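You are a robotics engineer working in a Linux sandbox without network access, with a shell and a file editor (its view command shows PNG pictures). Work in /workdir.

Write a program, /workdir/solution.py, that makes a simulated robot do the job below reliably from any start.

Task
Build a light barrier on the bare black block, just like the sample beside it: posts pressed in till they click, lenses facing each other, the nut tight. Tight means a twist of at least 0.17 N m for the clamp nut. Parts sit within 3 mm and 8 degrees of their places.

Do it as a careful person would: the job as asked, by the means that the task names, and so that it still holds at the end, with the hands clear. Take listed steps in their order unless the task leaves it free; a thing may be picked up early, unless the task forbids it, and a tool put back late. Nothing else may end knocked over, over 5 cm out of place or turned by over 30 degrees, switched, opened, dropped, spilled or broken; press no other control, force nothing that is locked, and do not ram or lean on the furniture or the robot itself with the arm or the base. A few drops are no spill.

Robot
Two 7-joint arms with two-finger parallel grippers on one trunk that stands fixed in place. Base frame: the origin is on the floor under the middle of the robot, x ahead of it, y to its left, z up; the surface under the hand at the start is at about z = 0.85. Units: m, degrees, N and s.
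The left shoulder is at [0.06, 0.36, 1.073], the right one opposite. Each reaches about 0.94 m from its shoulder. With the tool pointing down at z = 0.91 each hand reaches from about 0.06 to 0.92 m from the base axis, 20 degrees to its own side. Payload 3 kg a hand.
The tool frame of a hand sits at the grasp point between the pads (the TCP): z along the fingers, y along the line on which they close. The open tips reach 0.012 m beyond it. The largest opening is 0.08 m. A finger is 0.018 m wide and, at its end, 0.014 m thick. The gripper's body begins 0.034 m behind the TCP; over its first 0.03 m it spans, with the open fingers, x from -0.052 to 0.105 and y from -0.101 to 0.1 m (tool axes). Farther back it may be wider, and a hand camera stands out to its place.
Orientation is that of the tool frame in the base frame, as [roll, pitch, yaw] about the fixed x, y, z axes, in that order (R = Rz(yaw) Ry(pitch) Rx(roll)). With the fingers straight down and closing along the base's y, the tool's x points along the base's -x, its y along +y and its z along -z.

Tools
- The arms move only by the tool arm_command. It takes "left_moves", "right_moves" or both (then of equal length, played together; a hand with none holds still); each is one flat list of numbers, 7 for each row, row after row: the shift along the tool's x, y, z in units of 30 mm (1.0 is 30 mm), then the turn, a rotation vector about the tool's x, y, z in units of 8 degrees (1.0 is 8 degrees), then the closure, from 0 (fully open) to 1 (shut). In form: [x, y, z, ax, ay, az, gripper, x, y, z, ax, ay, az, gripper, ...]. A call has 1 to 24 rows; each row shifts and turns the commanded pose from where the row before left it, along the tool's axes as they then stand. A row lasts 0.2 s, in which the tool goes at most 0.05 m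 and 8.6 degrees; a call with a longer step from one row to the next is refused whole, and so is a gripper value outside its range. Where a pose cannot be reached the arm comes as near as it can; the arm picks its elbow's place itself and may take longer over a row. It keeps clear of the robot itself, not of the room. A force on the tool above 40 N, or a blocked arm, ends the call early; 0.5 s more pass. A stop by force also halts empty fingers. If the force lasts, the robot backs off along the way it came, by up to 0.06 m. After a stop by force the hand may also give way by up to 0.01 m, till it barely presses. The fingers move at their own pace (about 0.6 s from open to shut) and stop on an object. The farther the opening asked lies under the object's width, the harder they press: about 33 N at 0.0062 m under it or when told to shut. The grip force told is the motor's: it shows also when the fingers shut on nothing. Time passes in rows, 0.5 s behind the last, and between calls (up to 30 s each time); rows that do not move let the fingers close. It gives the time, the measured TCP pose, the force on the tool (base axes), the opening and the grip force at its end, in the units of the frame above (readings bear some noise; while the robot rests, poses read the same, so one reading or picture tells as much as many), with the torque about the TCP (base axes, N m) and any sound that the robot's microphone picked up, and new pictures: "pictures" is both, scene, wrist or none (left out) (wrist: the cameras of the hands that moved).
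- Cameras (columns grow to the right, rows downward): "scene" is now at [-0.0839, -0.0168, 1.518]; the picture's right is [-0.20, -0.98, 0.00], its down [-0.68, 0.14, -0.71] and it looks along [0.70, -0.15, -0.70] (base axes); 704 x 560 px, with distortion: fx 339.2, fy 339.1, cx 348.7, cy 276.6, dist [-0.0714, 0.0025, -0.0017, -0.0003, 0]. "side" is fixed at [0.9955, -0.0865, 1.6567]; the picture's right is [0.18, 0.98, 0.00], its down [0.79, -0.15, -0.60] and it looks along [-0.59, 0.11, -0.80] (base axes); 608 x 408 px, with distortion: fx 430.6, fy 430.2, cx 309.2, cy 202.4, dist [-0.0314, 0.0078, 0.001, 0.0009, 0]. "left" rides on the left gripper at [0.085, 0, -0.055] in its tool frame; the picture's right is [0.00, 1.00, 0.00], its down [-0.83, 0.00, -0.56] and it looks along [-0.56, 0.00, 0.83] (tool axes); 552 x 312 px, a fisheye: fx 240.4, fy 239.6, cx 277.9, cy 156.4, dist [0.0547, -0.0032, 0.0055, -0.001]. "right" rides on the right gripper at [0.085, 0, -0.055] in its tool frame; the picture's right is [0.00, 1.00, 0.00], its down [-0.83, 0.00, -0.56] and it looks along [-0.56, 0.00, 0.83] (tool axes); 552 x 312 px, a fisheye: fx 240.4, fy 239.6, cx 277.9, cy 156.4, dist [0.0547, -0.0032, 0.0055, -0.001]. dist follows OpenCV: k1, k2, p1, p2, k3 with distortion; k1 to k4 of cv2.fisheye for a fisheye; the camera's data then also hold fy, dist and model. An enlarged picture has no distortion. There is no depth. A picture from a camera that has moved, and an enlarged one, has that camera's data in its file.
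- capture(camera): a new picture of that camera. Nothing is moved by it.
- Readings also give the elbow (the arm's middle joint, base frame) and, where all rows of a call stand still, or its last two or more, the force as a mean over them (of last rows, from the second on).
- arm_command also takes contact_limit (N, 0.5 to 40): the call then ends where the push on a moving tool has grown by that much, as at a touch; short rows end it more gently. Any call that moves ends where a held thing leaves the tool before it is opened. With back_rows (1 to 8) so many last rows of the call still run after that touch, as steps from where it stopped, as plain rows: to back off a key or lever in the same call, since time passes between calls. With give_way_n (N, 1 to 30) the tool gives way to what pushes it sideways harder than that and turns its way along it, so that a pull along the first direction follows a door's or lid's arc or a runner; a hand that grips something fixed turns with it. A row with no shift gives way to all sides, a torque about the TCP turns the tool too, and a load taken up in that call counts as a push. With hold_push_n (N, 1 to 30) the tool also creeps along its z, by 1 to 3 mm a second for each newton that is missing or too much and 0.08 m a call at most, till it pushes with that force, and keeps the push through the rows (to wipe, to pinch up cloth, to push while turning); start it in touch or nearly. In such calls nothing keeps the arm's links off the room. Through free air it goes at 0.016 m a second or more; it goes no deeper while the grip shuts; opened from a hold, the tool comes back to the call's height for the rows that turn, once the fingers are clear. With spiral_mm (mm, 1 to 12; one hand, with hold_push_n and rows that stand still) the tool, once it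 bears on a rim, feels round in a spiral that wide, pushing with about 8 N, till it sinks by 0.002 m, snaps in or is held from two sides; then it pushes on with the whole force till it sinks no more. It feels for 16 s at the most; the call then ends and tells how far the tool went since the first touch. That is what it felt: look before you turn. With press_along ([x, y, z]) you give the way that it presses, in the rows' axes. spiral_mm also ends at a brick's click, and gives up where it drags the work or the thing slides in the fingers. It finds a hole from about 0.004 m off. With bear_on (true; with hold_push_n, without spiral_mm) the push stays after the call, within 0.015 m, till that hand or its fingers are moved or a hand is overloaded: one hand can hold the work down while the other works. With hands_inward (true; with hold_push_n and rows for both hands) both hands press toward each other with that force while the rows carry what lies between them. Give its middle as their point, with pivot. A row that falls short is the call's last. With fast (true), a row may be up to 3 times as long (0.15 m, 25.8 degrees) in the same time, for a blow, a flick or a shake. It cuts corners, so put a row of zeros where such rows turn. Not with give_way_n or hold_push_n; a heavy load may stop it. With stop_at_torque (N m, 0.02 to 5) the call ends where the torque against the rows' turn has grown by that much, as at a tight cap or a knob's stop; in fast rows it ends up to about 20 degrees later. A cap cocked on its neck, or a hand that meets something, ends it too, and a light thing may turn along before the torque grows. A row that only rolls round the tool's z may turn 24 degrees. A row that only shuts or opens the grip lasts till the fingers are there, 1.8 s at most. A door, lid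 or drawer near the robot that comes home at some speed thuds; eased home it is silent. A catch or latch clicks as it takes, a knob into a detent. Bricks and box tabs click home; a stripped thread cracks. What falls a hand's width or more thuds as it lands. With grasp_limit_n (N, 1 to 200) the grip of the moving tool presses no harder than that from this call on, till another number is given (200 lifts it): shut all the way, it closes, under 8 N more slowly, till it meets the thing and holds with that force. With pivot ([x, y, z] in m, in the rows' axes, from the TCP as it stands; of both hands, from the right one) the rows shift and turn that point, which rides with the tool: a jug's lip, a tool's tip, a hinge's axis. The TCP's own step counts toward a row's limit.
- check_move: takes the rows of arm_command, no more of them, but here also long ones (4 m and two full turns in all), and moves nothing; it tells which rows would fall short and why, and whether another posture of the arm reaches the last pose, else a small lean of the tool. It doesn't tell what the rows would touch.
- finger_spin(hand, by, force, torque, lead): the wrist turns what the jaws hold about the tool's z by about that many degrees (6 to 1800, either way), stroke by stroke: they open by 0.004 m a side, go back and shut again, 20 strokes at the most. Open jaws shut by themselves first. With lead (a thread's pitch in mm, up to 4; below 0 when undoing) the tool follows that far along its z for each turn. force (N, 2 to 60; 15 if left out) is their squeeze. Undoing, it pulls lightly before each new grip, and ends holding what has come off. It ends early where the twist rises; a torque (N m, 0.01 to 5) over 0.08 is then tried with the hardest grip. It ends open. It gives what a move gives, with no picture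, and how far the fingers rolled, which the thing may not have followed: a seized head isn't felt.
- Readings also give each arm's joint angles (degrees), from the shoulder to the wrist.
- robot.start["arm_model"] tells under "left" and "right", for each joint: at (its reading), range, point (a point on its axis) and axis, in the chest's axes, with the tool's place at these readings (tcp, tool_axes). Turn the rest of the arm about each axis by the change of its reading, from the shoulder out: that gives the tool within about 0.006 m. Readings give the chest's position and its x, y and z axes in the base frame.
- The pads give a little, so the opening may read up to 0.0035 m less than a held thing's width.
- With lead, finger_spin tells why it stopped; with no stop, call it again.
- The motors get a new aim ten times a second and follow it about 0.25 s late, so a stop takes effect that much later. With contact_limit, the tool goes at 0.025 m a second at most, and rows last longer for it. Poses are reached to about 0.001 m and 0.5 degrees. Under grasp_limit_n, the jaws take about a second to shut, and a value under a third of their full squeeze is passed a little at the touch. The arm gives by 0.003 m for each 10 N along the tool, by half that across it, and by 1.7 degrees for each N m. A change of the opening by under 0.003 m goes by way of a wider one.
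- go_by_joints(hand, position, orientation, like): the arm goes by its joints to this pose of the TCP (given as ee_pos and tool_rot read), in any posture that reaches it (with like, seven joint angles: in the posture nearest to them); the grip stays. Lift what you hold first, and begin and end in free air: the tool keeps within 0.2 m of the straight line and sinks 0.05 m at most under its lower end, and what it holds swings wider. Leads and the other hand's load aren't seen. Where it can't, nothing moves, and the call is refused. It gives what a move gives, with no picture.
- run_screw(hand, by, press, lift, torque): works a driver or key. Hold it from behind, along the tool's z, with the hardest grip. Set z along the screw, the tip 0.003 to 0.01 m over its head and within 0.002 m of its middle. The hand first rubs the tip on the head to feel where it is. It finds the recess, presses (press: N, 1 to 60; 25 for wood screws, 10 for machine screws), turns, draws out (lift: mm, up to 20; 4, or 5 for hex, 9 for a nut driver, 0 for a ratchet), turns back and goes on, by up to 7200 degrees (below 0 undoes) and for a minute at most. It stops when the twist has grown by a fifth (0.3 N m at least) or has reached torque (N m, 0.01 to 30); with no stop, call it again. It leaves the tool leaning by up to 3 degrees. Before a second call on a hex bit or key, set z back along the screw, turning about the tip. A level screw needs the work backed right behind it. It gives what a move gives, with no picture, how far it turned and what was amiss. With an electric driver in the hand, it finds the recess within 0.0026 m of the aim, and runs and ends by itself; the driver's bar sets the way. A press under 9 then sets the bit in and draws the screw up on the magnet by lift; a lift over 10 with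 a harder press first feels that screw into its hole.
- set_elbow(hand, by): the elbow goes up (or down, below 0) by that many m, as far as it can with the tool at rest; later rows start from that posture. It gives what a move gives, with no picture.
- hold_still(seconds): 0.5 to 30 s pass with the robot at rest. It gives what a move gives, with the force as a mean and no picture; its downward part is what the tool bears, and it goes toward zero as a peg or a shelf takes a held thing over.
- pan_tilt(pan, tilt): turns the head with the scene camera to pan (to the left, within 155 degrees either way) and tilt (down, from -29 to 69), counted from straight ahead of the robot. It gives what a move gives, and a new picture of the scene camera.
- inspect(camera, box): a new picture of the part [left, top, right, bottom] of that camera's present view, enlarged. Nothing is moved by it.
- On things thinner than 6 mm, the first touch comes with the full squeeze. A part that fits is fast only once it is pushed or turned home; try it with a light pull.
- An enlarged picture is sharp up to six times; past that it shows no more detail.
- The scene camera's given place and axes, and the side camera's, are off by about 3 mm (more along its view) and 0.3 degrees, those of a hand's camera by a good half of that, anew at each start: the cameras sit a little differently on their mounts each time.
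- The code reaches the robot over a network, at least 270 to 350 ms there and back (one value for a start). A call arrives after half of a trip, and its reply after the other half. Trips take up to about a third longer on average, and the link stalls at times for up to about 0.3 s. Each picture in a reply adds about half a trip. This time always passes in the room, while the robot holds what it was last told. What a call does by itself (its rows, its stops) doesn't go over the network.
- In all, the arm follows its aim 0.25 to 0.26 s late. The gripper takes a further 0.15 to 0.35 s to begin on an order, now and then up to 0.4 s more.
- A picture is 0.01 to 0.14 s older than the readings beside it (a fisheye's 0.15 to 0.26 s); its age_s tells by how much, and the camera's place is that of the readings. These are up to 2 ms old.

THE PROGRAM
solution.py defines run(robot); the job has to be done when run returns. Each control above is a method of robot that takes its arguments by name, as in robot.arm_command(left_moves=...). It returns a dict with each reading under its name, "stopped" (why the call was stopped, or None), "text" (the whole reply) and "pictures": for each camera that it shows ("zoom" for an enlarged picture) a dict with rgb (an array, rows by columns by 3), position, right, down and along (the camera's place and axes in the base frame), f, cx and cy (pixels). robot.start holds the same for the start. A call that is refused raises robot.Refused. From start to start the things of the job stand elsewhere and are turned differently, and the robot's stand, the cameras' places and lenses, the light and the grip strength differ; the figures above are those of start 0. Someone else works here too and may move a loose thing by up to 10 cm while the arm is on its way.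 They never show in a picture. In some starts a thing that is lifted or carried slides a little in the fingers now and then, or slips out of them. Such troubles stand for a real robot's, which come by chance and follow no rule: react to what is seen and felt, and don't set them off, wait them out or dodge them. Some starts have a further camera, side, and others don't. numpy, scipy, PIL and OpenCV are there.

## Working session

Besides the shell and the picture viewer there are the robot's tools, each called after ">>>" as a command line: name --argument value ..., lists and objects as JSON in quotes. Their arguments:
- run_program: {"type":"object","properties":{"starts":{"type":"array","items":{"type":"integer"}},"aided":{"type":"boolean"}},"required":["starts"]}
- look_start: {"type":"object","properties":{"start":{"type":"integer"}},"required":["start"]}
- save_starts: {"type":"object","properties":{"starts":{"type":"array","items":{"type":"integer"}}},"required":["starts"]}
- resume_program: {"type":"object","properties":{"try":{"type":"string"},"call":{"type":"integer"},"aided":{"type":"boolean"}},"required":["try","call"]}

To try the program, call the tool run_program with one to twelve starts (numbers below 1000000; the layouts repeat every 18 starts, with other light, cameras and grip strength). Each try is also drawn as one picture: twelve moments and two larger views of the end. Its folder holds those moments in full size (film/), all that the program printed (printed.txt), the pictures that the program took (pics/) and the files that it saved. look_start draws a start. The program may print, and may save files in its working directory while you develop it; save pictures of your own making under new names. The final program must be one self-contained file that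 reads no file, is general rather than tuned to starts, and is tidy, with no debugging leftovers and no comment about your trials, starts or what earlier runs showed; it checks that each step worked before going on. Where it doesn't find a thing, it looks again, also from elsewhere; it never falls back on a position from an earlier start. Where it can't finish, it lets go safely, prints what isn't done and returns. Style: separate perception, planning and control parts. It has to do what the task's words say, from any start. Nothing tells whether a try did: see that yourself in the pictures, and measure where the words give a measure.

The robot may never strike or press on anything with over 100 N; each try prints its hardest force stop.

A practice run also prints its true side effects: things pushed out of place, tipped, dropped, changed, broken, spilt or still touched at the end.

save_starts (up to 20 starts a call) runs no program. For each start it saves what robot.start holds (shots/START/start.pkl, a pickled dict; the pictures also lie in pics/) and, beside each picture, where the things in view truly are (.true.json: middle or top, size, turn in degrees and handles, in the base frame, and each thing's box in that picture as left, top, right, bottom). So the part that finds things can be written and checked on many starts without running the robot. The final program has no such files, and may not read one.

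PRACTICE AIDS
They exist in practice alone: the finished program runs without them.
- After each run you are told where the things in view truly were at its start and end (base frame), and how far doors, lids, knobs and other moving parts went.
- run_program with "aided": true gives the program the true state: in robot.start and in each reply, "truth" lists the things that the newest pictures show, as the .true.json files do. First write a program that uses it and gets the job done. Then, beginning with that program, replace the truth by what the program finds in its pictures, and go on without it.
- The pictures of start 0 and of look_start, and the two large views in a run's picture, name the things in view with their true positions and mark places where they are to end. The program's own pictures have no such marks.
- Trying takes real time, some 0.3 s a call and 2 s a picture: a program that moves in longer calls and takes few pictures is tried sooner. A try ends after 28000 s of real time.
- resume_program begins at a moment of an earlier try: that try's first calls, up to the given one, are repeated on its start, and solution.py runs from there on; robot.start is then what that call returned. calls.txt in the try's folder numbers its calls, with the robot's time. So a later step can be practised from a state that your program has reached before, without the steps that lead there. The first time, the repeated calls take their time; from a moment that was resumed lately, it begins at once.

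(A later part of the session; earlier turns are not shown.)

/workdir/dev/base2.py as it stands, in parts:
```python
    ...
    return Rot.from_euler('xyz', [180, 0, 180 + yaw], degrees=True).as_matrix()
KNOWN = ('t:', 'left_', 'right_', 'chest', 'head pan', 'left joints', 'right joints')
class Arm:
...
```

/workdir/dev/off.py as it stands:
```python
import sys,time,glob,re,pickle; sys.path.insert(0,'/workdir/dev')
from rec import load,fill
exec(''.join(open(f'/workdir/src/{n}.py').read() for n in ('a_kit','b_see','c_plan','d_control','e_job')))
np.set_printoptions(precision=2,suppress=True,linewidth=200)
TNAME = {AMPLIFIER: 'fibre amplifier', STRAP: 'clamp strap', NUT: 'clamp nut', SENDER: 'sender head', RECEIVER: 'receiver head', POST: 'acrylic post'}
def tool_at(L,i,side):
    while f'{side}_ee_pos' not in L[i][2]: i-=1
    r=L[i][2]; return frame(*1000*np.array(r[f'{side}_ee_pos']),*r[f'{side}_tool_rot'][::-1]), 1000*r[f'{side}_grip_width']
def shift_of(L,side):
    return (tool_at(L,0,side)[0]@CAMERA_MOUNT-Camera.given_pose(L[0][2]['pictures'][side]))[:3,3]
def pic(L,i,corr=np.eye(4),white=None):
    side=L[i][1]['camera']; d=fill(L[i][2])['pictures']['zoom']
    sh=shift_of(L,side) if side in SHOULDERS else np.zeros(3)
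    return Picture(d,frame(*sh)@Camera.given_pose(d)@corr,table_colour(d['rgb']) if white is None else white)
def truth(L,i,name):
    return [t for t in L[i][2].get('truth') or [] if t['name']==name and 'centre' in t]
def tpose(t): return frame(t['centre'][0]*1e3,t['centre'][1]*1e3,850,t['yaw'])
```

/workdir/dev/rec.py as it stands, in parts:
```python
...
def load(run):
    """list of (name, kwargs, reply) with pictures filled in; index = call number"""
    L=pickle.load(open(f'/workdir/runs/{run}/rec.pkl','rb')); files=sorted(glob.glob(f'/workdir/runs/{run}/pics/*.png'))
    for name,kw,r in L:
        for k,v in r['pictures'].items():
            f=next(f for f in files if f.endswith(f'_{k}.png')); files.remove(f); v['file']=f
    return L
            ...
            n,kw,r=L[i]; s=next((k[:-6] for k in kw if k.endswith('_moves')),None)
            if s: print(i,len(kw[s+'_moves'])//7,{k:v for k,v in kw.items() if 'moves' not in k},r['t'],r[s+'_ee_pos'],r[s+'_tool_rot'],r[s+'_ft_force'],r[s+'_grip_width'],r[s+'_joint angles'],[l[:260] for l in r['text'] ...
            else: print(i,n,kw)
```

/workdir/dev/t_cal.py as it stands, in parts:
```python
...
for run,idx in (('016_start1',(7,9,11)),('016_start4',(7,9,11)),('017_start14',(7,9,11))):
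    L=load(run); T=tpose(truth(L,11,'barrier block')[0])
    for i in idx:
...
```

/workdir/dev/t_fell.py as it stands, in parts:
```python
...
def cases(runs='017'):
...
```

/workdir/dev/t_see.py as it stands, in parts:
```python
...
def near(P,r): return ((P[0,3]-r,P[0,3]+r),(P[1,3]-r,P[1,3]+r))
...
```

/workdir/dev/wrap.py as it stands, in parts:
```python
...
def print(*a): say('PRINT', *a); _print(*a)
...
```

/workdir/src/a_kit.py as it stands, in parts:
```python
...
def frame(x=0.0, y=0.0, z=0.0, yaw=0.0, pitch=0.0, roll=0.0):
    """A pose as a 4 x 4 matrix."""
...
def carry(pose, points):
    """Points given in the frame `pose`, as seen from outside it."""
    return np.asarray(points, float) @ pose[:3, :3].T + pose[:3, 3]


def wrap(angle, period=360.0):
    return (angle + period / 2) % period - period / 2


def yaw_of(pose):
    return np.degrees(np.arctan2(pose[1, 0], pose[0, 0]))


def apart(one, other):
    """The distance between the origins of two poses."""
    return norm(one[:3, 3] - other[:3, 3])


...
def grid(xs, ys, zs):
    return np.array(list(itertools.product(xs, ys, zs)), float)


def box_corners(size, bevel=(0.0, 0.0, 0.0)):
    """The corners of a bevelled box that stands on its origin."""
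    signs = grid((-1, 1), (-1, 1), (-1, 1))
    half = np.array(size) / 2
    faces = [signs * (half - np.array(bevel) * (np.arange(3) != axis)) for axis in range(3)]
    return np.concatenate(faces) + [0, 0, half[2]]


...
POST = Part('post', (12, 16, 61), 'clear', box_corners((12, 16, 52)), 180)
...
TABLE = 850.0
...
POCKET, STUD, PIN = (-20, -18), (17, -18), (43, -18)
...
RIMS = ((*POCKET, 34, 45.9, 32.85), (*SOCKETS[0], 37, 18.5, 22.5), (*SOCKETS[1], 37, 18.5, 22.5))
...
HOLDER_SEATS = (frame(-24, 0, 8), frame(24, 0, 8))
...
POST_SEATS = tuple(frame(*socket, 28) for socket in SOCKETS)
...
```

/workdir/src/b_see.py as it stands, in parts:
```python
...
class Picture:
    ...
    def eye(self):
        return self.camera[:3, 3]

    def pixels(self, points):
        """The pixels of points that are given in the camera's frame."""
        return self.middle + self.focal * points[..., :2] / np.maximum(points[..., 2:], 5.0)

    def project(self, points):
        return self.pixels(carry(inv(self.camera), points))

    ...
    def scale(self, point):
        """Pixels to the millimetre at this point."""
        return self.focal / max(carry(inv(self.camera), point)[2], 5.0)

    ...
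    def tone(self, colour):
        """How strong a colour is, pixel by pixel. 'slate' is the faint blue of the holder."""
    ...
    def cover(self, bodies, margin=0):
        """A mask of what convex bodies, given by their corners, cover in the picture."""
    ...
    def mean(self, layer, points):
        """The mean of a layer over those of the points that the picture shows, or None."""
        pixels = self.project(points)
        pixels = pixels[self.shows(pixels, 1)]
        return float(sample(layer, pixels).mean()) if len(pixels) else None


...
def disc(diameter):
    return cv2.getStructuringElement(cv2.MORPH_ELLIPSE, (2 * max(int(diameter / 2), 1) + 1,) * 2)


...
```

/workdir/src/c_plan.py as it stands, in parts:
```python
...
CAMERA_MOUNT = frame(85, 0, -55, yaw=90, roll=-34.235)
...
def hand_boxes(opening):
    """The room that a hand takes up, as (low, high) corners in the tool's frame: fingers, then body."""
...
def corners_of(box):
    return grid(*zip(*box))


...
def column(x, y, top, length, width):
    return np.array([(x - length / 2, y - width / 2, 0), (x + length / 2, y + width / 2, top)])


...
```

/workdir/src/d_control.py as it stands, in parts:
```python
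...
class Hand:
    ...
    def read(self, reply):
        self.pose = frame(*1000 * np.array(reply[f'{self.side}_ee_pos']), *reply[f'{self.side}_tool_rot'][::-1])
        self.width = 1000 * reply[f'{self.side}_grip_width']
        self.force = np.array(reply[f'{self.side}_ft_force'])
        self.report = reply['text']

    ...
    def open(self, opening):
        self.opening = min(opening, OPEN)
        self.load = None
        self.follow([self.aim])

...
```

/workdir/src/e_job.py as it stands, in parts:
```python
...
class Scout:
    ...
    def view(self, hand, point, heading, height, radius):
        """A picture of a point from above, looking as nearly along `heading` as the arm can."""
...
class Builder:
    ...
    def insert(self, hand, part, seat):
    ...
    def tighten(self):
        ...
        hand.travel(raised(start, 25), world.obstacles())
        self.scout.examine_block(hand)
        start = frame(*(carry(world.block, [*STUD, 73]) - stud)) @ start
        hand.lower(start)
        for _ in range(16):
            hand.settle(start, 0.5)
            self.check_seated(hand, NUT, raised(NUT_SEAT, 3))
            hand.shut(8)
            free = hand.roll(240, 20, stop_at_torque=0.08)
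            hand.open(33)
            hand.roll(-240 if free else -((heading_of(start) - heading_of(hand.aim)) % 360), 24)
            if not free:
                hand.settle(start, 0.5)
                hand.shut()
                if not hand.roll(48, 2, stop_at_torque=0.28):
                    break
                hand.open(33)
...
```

View /workdir/pics/a.png

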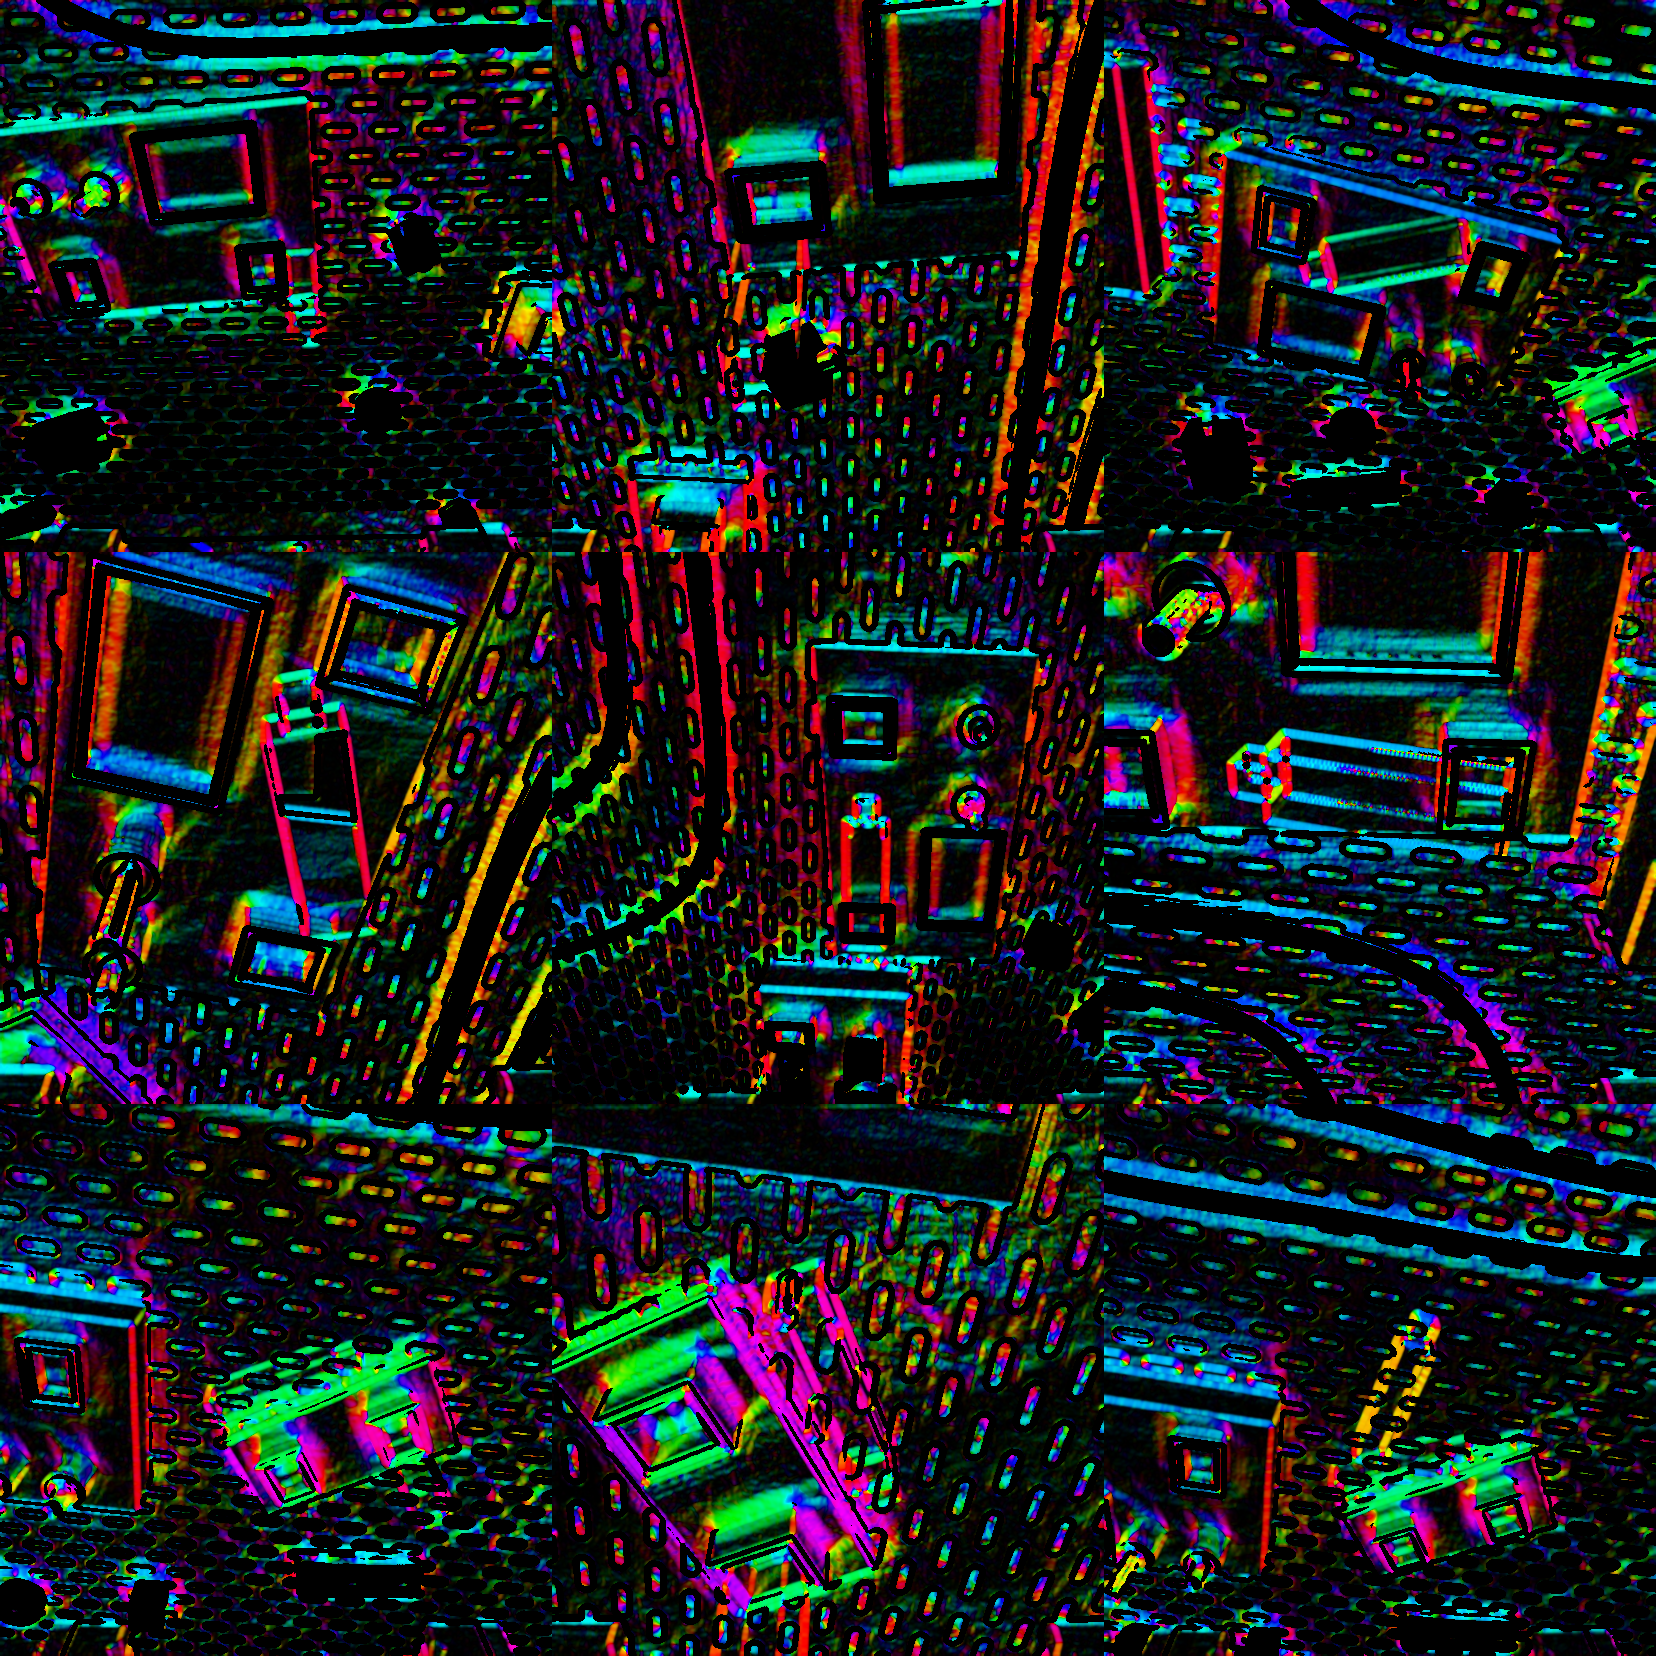

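```bash
cd /workdir; cat > dev/t_post.py <<'E'
from t_fell import *
def grain(p,sig=1.2,k=6):
    light=cv2.GaussianBlur(p.rgb.mean(2),(0,0),sig)
    xx,yy,xy=(cv2.Sobel(light,cv2.CV_32F,*o,ksize=3,scale=0.25) for o in ((2,0),(0,2),(1,1)))
    plain=cv2.morphologyEx(p.tone('light'),cv2.MORPH_GRADIENT,disc(9))<0.33
    plain&=cv2.dilate((p.hsv[...,1]>0.35).astype(np.uint8)*(p.hsv[...,2]>0.3),disc(5))==0
    z=np.dstack([xx-yy,2*xy])*((xx+yy)*plain)[...,None]; z=cv2.GaussianBlur(z,(0,0),1.5)
    noise=np.median(np.abs(xx+yy)[plain])**2
    print('%.4f'%noise**.5,end=' ')
    return z/(norm(z,axis=2,keepdims=True)+k*noise)*plain[...,None]
if __name__=='__main__':
    ims=[]
    C=[c for c in cases() if c['part'] is POST]
    for c in C:
        for p in c['P'][:2]:
            z=grain(p); z=z[...,0]+1j*z[...,1]; h=np.stack([(np.angle(z)/2/np.pi*360)%360,np.ones(z.shape),np.abs(z)],-1).astype(np.float32)
            ims.append((cv2.cvtColor(h,cv2.COLOR_HSV2BGR)*255).astype(np.uint8))
    ims=[ims[i] for i in (0,1,6,7,12,13,16,17,18)]
    cv2.imwrite('/workdir/pics/a.png',cv2.resize(np.vstack([np.hstack(ims[i:i+3]) for i in range(0,9,3)]),None,fx=.8,fy=.8,interpolation=cv2.INTER_AREA))
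E
python3 dev/t_post.py
```

```text
0.0012 0.0010 0.0011 0.0011 0.0012 0.0010 0.0014 0.0011 0.0011 0.0011 0.0016 0.0011 0.0012 0.0010 0.0011 0.0011 0.0012 0.0011 0.0015 0.0012 
```

View /workdir/pics/a.png

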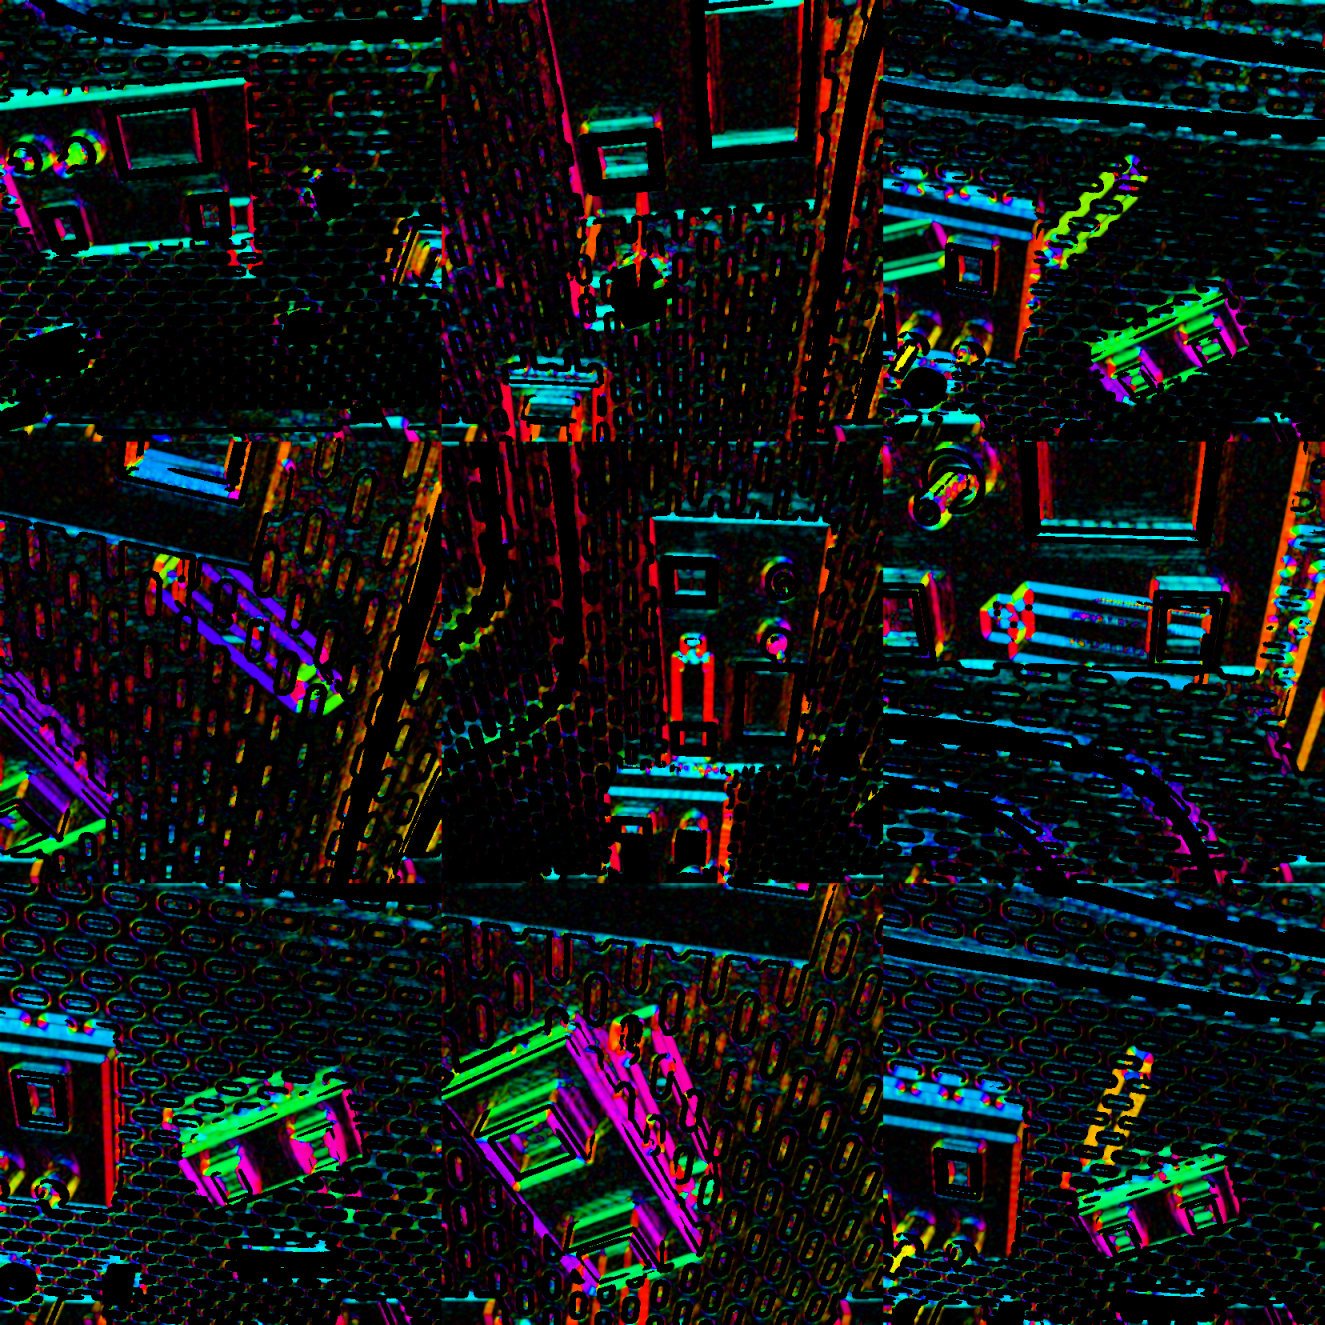

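```bash
cd /workdir; cat > dev/t_post.py <<'E'
from t_fell import *
RNG=np.random.default_rng(0)
def frames(shifts,turns):
    poses=np.tile(np.eye(4),(len(shifts),1,1)); poses[:,:3,:3]=turns.as_matrix(); poses[:,:3,3]=shifts; return poses
def box_edges(low,high):
    c=grid(*zip(low,high)); return np.array([(a,b) for a,b in itertools.combinations(c,2) if (a!=b).sum()==1])
POST_EDGES=np.concatenate([box_edges((-5.8,-7.8,0),(5.8,7.8,52)),box_edges((-3.8,-3.8,52),(3.8,3.8,61))])
def grain(p,hidden,k=KK if 'KK' in globals() else 15):
    light=cv2.GaussianBlur(p.rgb.mean(2),(0,0),1.2)
    xx,yy,xy=(cv2.Sobel(light,cv2.CV_32F,*o,ksize=3,scale=0.25) for o in ((2,0),(0,2),(1,1)))
    plain=cv2.morphologyEx(p.tone('light'),cv2.MORPH_GRADIENT,disc(9))<0.33
    plain&=cv2.dilate((p.hsv[...,1]>0.35).astype(np.uint8)*(p.hsv[...,2]>0.3),disc(5))==0
    z=np.dstack([xx-yy,2*xy])*((xx+yy)*plain)[...,None]; z=cv2.GaussianBlur(z,(0,0),1.5)
    noise=np.median(np.abs(xx+yy)[plain])**2
    m=norm(z,axis=2,keepdims=True)+1e-12
    z=z/m*np.log1p(np.minimum(m/(k*noise),40))*(plain&(hidden==0))[...,None]
    z[[0,-1]]=0; z[:,[0,-1]]=0
    return z.astype(np.float32)
def scorer(P,F,near,blur,edges,spacing):
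    layers=[]
    for p,f in zip(P,F):
        s=p.scale(near); g=cv2.GaussianBlur(f,(0,0),max(blur*s,0.5))-cv2.GaussianBlur(f,(0,0),(3*blur+4)*s); g[[0,-1]]=0; g[:,[0,-1]]=0; layers.append(g.view(np.complex64)[...,0])
    n=np.maximum((norm(edges[:,1]-edges[:,0],axis=1)/spacing).round().astype(int),1); e=np.repeat(np.arange(len(edges)),n)
    sh=np.concatenate([(np.arange(k)+.5)/k for k in n]).astype(np.float32); w=(1/n[e]).astype(np.float32)
    def score(poses):
        tot=0
        for p,g in zip(P,layers):
            seen=(inv(p.camera)@poses).astype(np.float32)
            pts=edges.reshape(-1,3).astype(np.float32)@seen[:,:3,:3].transpose(0,2,1)+seen[:,None,:3,3]
            u=np.ascontiguousarray(p.pixels(pts),np.float32).view(np.complex64).reshape(len(poses),-1,2); d=u[...,1]-u[...,0]
            q=u[:,e,0]+d[:,e]*sh
            v=g[np.clip(q.imag+.5,0,g.shape[0]-1).astype(int),np.clip(q.real+.5,0,g.shape[1]-1).astype(int)]
            dd=(-np.conj(d*d)/(abs(d)+1e-6)*(seen[:,2,3:]/p.focal))[:,e]
            tot=tot+((v*dd).real@w)
        return tot/len(P)
    return score
def climb(score,poses,shift,turn,brood=30,hops=()):
    n=len(poses)*brood; size=RNG.uniform(0.1,1,(n,1))
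    moves=frames(RNG.normal(size=(n,3))*shift*size,Rotation.from_rotvec(RNG.normal(size=(n,3))*turn*size,degrees=True)).reshape(-1,brood,4,4)
    moves[:,0]=np.eye(4)
    for i,h in enumerate(hops): moves[:,1+i]=h
    trials=poses[:,None]@moves; s=score(trials.reshape(-1,4,4)).reshape(-1,brood)
    best=trials[np.arange(len(poses)),s.argmax(1)]; s=s.max(1); o=np.argsort(-s)
    return best[o],s[o]
def wires(p,pose,edges,img,th):
    for a,b in np.clip(p.project(carry(pose,edges)),-9999,9999).astype(int): cv2.line(img,tuple(a),tuple(b),1,th)
def hidden_of(c,p,others):
    cov=[carry(c['S'],box_corners((130,80,30)))]+[carry(c['S']@s,box_corners((18,20,72))) for s in POST_SEATS]
    cov+=[carry(c['B'],corners_of(column(*r)+[[0,0,28],[0,0,0]])) for r in RIMS]+[carry(c['B'],corners_of(column(*s,t,12,12)+[[0,0,28],[0,0,0]])) for s,t in ((STUD,68),(PIN,57))]
    cov+=[carry(c['H'],corners_of(column(*s[:2,3],20,20,24)+[[0,0,8],[0,0,0]])) for s in HOLDER_SEATS]+others
    cov+=[carry(p.camera@inv(CAMERA_MOUNT),corners_of(b)) for b in hand_boxes(60)[:4]]
    h=p.cover(cov,4); th=int(2.5*p.scale(c['c']))+6
    wires(p,c['B'],box_edges((-65,-40,0),(65,40,28)),h,th); wires(p,c['H'],box_edges((-45,-22,0),(45,22,8)),h,th)
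    return h
MID=frame(z=26); EDG=POST_EDGES-[0,0,26]
HOPS=[frame(yaw=90),frame(roll=180),frame(yaw=90,roll=180)]+[frame(z=d) for d in (-9,9,-18,18)]+[frame(*d) for d in ((12,0),(-12,0),(0,16),(0,-16))]
def search(P,F,near,reach):
    n=40000; kind=RNG.integers(0,5,n)
    tilt=np.where(kind<3,90,np.where(kind==3,0,RNG.uniform(25,90,n))); level=np.where(kind<2,0,RNG.choice([0,8,28,28,37],n))
    z=TABLE+level*np.where(kind==4,RNG.uniform(0,1,n),1)+26*np.cos(np.radians(tilt))+7*np.sin(np.radians(tilt))
    poses=frames(np.column_stack([near[:2]+RNG.uniform(-reach,reach,(n,2)),z]),Rotation.from_euler('zyz',np.column_stack([90*RNG.integers(0,2,n),tilt,RNG.uniform(0,360,n)]),degrees=True))
    long=EDG[norm(EDG[:,1]-EDG[:,0],axis=1)>30]
    poses=poses[np.argsort(-scorer(P,F,near,4,long,10)(poses))]
    for blur,chains,rounds in ((3,300,2),(1.5,150,5),(0.7,50,8),(0.25,12,15)):
        sc=scorer(P,F,near,blur,EDG,max(3*blur,2)); poses=poses[:chains]
        for r in range(rounds): poses,s=climb(sc,poses,np.array([1.5,1.5,3])*blur,np.array([3,3,10])*blur,40,HOPS)
    return poses,s
if __name__=='__main__':
    C=[c for c in cases() if c['part'] is POST]; ims=[]
    for k,c in enumerate(C):
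        t0=time.time(); others=[]
        if k%2==0:
            ts=[np.array(t['centre'])*1e3 for i in range(c['idx'][-1]) for t in truth(c['L'],i,'acrylic post')][-30:]
            f=re.search(r'plan_step post',open(f"runs/{c['run']}/log.txt").read())
            others=[carry(c['H']@s,box_corners((14,18,62))) for s in HOLDER_SEATS]
        else: others=[carry(last,box_corners((14,18,62)))]
        F=[grain(p,hidden_of(c,p,others)) for p in c['P']]
        poses,s=search(c['P'],F,np.append(c['drop'][:2],870),110); last=Q=poses[0]@inv(MID)
        e=carry(Q,[0,0,30.5])-c['c']; far=[x for x,q in zip(s,poses) if apart(q,poses[0])>15]
        print(c['run'],'err',e,'tilt %.0f/%.0f'%(np.degrees(np.arccos(Q[2,2])),c['tilt']),'yaw %.0f/%.0f'%(yaw_of(Q),c['yaw']),Q[2,:2],'score',s[:2],far[:1],'%.1fs'%(time.time()-t0))
E
timeout 550 python3 dev/t_post.py
```

```text
017_start11 err [0.14 0.42 1.  ] tilt 1/0 yaw 137/-42 [-0.01 -0.  ] score [149.12 149.07] [] 3.0s
017_start11 err [0.34 0.09 0.69] tilt 1/0 yaw -48/-46 [-0.    0.01] score [240.66 240.  ] [] 3.2s
017_start12 err [-0.42  0.22 -0.7 ] tilt 90/90 yaw 57/-103 [ 1.   -0.06] score [402.3  402.01] [] 3.4s
017_start12 err [-0.04  0.31 -0.26] tilt 89/90 yaw 97/-83 [-0.  1.] score [286.02 285.18] [] 3.8s
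017_start13 err [0.79 0.27 0.09] tilt 0/0 yaw -135/-135 [ 0. -0.] score [246.88 246.01] [] 3.4s
017_start13 err [-0.31 -0.07  2.44] tilt 1/0 yaw -42/-40 [0.01 0.  ] score [168.55 167.73] [] 2.9s
017_start17 err [-0.09  0.52  0.25] tilt 104/104 yaw -42/141 [ 0.97 -0.01] score [412.71 410.  ] [] 3.1s
017_start17 err [-0.12  0.4  -0.06] tilt 90/90 yaw -169/164 [1.   0.02] score [343.24 342.95] [] 3.0s
017_start9 err [ 0.59 -0.67 -0.15] tilt 91/90 yaw 72/-108 [-0.  1.] score [185.33 185.19] [] 3.2s
017_start9 err [0.5  0.08 0.53] tilt 90/90 yaw -57/-56 [-0.01 -1.  ] score [277.21 276.73] [] 3.1s
```

```bash
cd /workdir; cat > dev/t_post2.py <<'E'
from t_post import *
C=[c for c in cases() if c['part'] is POST]
for k,c in enumerate(C):
    others=[carry(c['H']@s,box_corners((14,18,62))) for s in HOLDER_SEATS] if k%2==0 else [carry(last,box_corners((14,18,62)))]
    F=[grain(p,hidden_of(c,p,others)) for p in c['P']]
    last=search(c['P'],F,c['c'],20)[0][0]@inv(MID)
    F=[grain(p,hidden_of(c,p,others+[carry(last,box_corners((14,18,62)))])) for p in c['P']]
    poses,s=search(c['P'],F,np.append(c['drop'][:2],870),110); print('%.0f'%s[0],(inv(c['B'])@poses[0])[:3,3].round(),end='; ')
print()
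ims=[]
for run in ('016_start2','016_start3','016_start6','016_start1','016_start5'):
    L=load(run); txt=open(f'runs/{run}/log.txt').read(); print(run,[ (m[1],m[2]) for m in re.finditer(r'#(\d+) check_load w1\d\.\d true-off (.*)',txt)])
E
timeout 550 python3 dev/t_post2.py; grep -h 'strap\|green' runs/016_start[236]/log.txt | grep -i tilt | cut -c1-160 | head
```

```text
64 [-50. -57.   2.]; 37 [-5. 53.  6.]; 92 [29. 88. -5.]; 72 [ 17.  32. -24.]; 42 [-69. -65.   4.]; 71 [113.  41.  -7.]; 64 [38. 89. -0.]; 54 [145.  83.  -1.]; 82 [ 17.  20. -79.]; 61 [ 16.  30. -31.]; 
016_start2 [('254', '[-0.  -0.1  0.5] -0.3'), ('256', '[ 0.6  0.1 -1.1] -0.3'), ('259', '[ 1.8 -0.1 -0.1] -0.3'), ('265', '[ 0.3 -0.3 -0.3] -0.3'), ('278', '[ 0.2  0.  -0.5] -0.1'), ('280', '[ 0.2 -0.4  0.4] -0.1'), ('283', '[ 0.5 -0.9  0. ] 0.5'), ('290', '[ 0.1 -0.3 -0.2] 0.6')]
016_start3 []
016_start6 []
016_start1 [('213', '[-0.1  0.5 -0.5] -0.1'), ('215', '[-0.4 -0.4 -0.1] -0.1'), ('218', '[0.  0.4 0. ] -0.4'), ('223', '[-0.7  0.2  0.3] -0.3'), ('240', '[-0.2 -0.5 -0.5] 0.3 tilt 1'), ('242', '[ 0.4 -0.4 -0.1] 0.3 tilt 1'), ('245', '[-0.5 -0.2  0.4] 0.3 tilt 1'), ('252', '[ 0.3 -0.3  0.2] 0.3 tilt 1')]
016_start5 [('208', '[-0.2  0.  -0.5] -1.2'), ('210', '[-0.5 -0.3  0.1] -1.2'), ('213', '[-0.3  0.3  0.5] -0.5'), ('220', '[-0.2 -0.3  0.5] -0.4'), ('237', '[ 0.6 -0.4 -0.5] -0.4'), ('239', '[ 0.4 -0.1 -0.6] -0.3'), ('242', '[ 0.2 -0.  -0.2] 0.5'), ('249', '[ 0.1 -0.  -0.2] 0.5')]
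 196.7 #107 fit_part green [-0.2  0.2 -0.7] 1.00 err [-0.7 -0.5  0.5] -179.7 tilt 180
 219.4 #116 fit_part green [ 0.   0.2 -0.1] 1.00 err [-0.7 -0.3  0.5] 0.3 tilt 180
 221.7 #118 fit_part green [-0.1  0.2 -0. ] 1.00 err [-0.8 -0.1  0.5] 0.2 tilt 180
 246.3 #135 fit_part green [ 0.1 -0.5 -0.1  0.4] 1.00 err [-0.2 -0.6  0.9] 0.2 tilt 180
```

```bash
cd /workdir; cat > dev/t_post3.py <<'E'
from t_post import *
def corr_of(txt,L,n,side):
    for m in re.finditer(r'#(\d+) fit_camera_mount \[(.*?)\]',txt):
        if L[int(m[1])][1]['camera']==side: v=np.array(m[2].split(),float); return frame(*v[:3],*v[3:]/10)
ims=[]
for run in ('016_start2','016_start1','016_start5'):
    L=load(run); txt=open(f'runs/{run}/log.txt').read()
    for m in re.finditer(r'#(\d+) check_load w1\d\.\d true-off (.*)',txt):
        n=int(m[1]); side=L[n][1]['camera']; p=pic(L,n,corr_of(txt,L,n,side)); T,w=tool_at(L,n,side)
        t=min(truth(L,n,'acrylic post'),key=lambda t:norm(np.array(t['centre'])*1e3-T[:3,3])); Q=frame(*np.array(t['centre'])*1e3,t['yaw'])@frame(z=-4.5)
        hid=p.cover([carry(T,corners_of(b)) for b in hand_boxes(w)[:4]+[[0,1.5,0],[0,0,0]]*np.array([1,1,0,0])[:,None,None]-[[0,0,0],[0,1.5,0]]*np.array([0,0,1,1])[:,None,None]])
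        F=[grain(p,hid)]; A=inv(T)@Q
        g=grid(np.arange(-4,4.1,1),np.arange(-3,8,1.),np.arange(-30,30.1,1.5))
        poses=T@frames(g[:,[0,0,1]]*[1,0,1],Rotation.from_euler('y',g[:,2:],degrees=True))@A
        s=scorer([p],F,Q[:3,3],0.4,EDG,2)(poses); o=np.argsort(-s)
        s0=scorer([p],F,Q[:3,3],0.4,EDG,2)(Q[None])
        print(run[4:],n,'w%.0f'%w,g[o[0]],'%.0f vs %.0f'%(s[o[0]],s0[0]),end=' | ')
        if run!='016_start5':
            im=L[n][2]['pictures']['zoom']['rgb'][...,::-1].copy(); ims.append(cv2.resize(im,(400,400),interpolation=cv2.INTER_AREA))
    print()
cv2.imwrite('pics/a.png',np.vstack([np.hstack(ims[i:i+4]) for i in (0,12)]))
E
timeout 550 python3 dev/t_post3.py
```

```text
start2 254 w15 [ -1.   1. -12.] 354 vs 307 | start2 256 w15 [0.  1.  7.5] 334 vs 301 | start2 259 w15 [-4.  2.  3.] 346 vs 313 | start2 265 w15 [-4.  1.  6.] 395 vs 328 | start2 278 w16 [-4.   3.  10.5] 404 vs 326 | start2 280 w16 [-4.   0.  28.5] 390 vs 345 | start2 283 w16 [-4.   2.   1.5] 495 vs 421 | start2 290 w16 [-3.  2.  3.] 524 vs 466 | 
start1 213 w16 [-4.  3.  3.] 245 vs 201 | start1 215 w16 [-1.  -1.  28.5] 343 vs 301 | start1 218 w16 [-3.  2.  3.] 364 vs 345 | start1 223 w16 [-3.   2.   1.5] 329 vs 298 | start1 240 w16 [-3.  4.  6.] 415 vs 320 | start1 242 w16 [-4.  0. 30.] 367 vs 329 | start1 245 w16 [-4.   2.   1.5] 489 vs 446 | start1 252 w16 [-3.   2.   1.5] 510 vs 468 | 
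start5 208 w15 [-3.   5.  28.5] 440 vs 376 | start5 210 w15 [ 0. -3. 27.] 284 vs 237 | start5 213 w15 [-2.   2.  13.5] 450 vs 426 | start5 220 w15 [-3.   1.   1.5] 516 vs 485 | start5 237 w15 [  2.   -1.  -13.5] 375 vs 285 | start5 239 w15 [-4.  5. 24.] 293 vs 249 | start5 242 w15 [-2.  2. 15.] 298 vs 266 | start5 249 w15 [-4.  2.  3.] 359 vs 310 | 
```

View /workdir/pics/a.png

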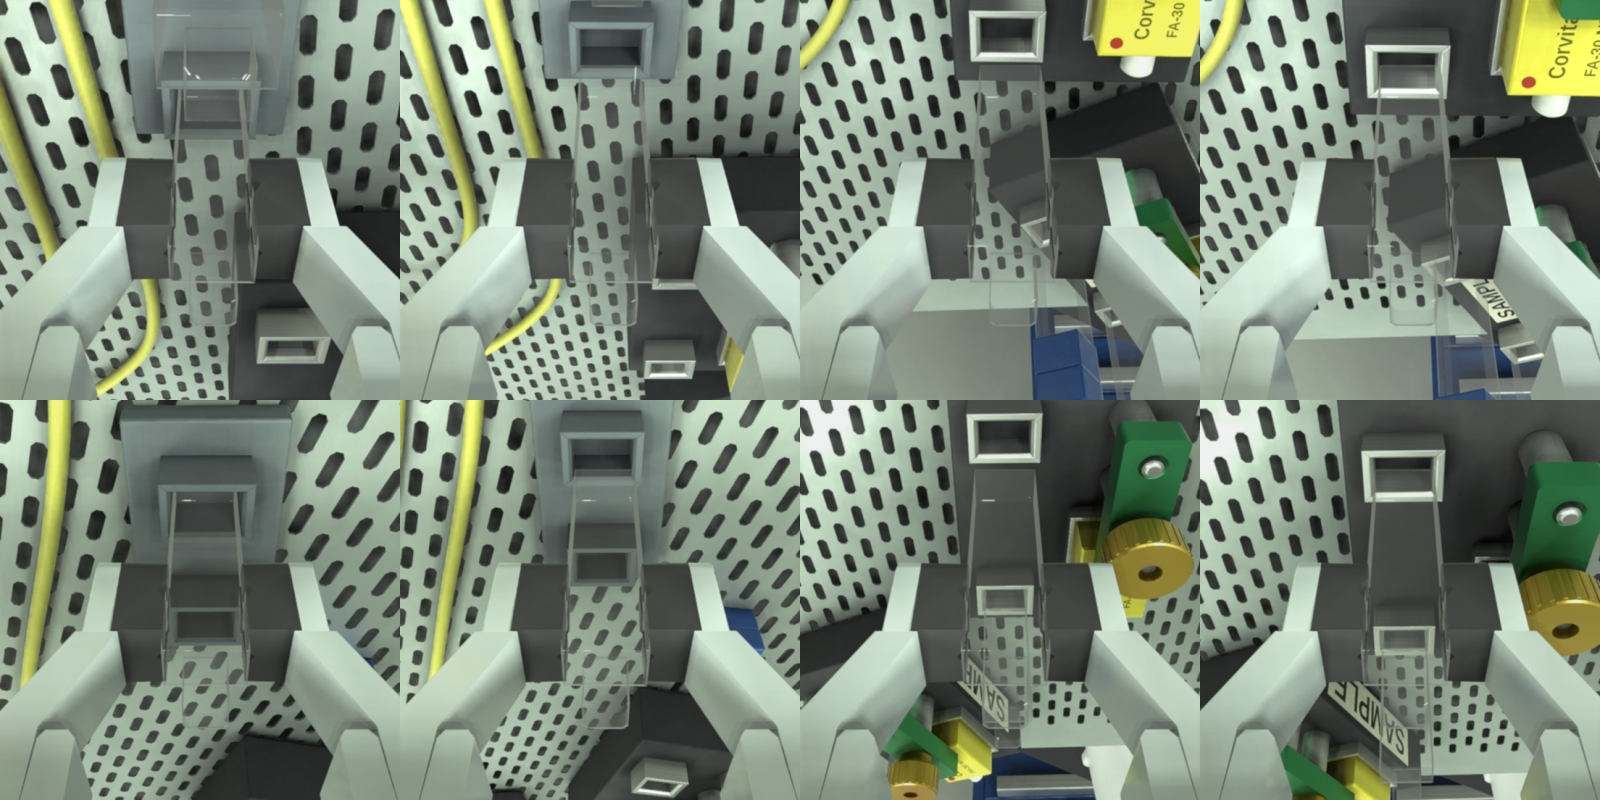

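```bash
cd /workdir; python3 - <<'E'
import sys; sys.path.insert(0,'dev')
from off import *
seen=set()
for run in ('016_start1','016_start2','016_start5','016_start8','016_start3','016_start6'):
    L=load(run); out=[]
    for i,(n,kw,r) in enumerate(L):
        s=next((k[:-6] for k in kw if k.endswith('_moves')),None)
        if not s: continue
        for l in r['text'].split('\n'):
            if not l.startswith(('t:','left_','right_','chest','head pan','left joints','right joints','stops so far')):
                k=re.sub(r'-?[\d.]+|left hand|right hand','#',l)
                if k not in seen: seen.add(k); print('  TXT',l[:330])
        if kw.get('stop_at_torque',0)>0.1 or (kw.get('stop_at_torque') and r['stopped']):
            out.append(f"{kw['stop_at_torque']}:{'S' if r['stopped'] else '-'} {wrap(L[i-1][2][s+'_tool_rot'][2]-r[s+'_tool_rot'][2]):.0f}d tq{r[s+'_wrist_torque'][2]} g{r[s+'_grasp_force']}")
    B=[t['yaw'] for i in range(len(L)) for t in truth(L,i,'barrier block')]
    print(run,' | '.join(out),B[0],B[-1])
print([k for k in L[5][2]] , [k for k in L[6][2]])
E
grep -n 'check_move' dev/*.py | head -5
```

```text
  TXT the left tool went since the first touch: [0.0007, -0.0001, 0.0001]
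  TXT stopped in row 5 (left hand): it sank and bears again, or is held from two sides; the commanded pose is now the measured one
  TXT the right tool went since the first touch: [0.0001, -0.0004, 0.0001]
  TXT stopped in row 12 (right hand): the torque grew by the amount asked; the commanded pose is now the measured one
  TXT heard: snap
  TXT stopped in row 5 (right hand): the force on the tool changed by as much as was asked; the commanded pose now lies on the row's line, as far along as the tool got
016_start1 0.08:S -119d tq-0.04 g5.8 | 0.28:S 20d tq-0.06 g30.6 | 0.28:S 1d tq-0.12 g31.0 | 0.28:S 4d tq-0.03 g30.5 | 0.22:S 0d tq-0.01 g30.6 -46.0 -47.0
  TXT stopped in row 12 (left hand): the held thing left the tool; the commanded pose is now the measured one
016_start2 0.08:S -123d tq0.04 g8.8 | 0.28:S 17d tq-0.02 g40.7 | 0.28:S 1d tq-0.09 g41.3 | 0.28:S 0d tq-0.08 g40.9 | 0.22:S 0d tq-0.09 g40.9 -50.0 -50.0
016_start5 0.08:S 21d tq0.09 g8.3 | 0.28:S 35d tq-0.01 g39.1 | 0.28:S 1d tq-0.13 g38.9 | 0.28:S 1d tq0.1 g39.6 | 0.22:S 0d tq-0.07 g39.0 -52.0 -51.0
016_start8 0.08:S 7d tq0.06 g5.6 | 0.28:S 20d tq-0.2 g45.1 | 0.28:S 1d tq0.02 g45.1 | 0.28:S 2d tq-0.09 g45.1 | 0.22:S 1d tq-0.25 g45.2 -57.0 -58.0
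016_start3  149.0 149.0
016_start6  -54.0 -55.0
['stopped', 'text', '1.31 times; it has an f, cx and cy of its own', 'truth', 'pictures'] ['stopped', 'text', 't', 'left_ee_pos', 'left_tool_rot', 'left_ft_force', 'left_wrist_torque', 'left_grip_width', 'left_grasp_force', 'left_joint angles', 'left_elbow', 'right_ee_pos', 'right_tool_rot', 'right_ft_force', 'right_wrist_torque', 'right_grip_width', 'right_grasp_force', 'right_joint angles', 'right_elbow', "left joints allow a turn about the tool's z of", 'chest position', 'chest axes', 'head pan, tilt', 'truth', 'pictures']
```

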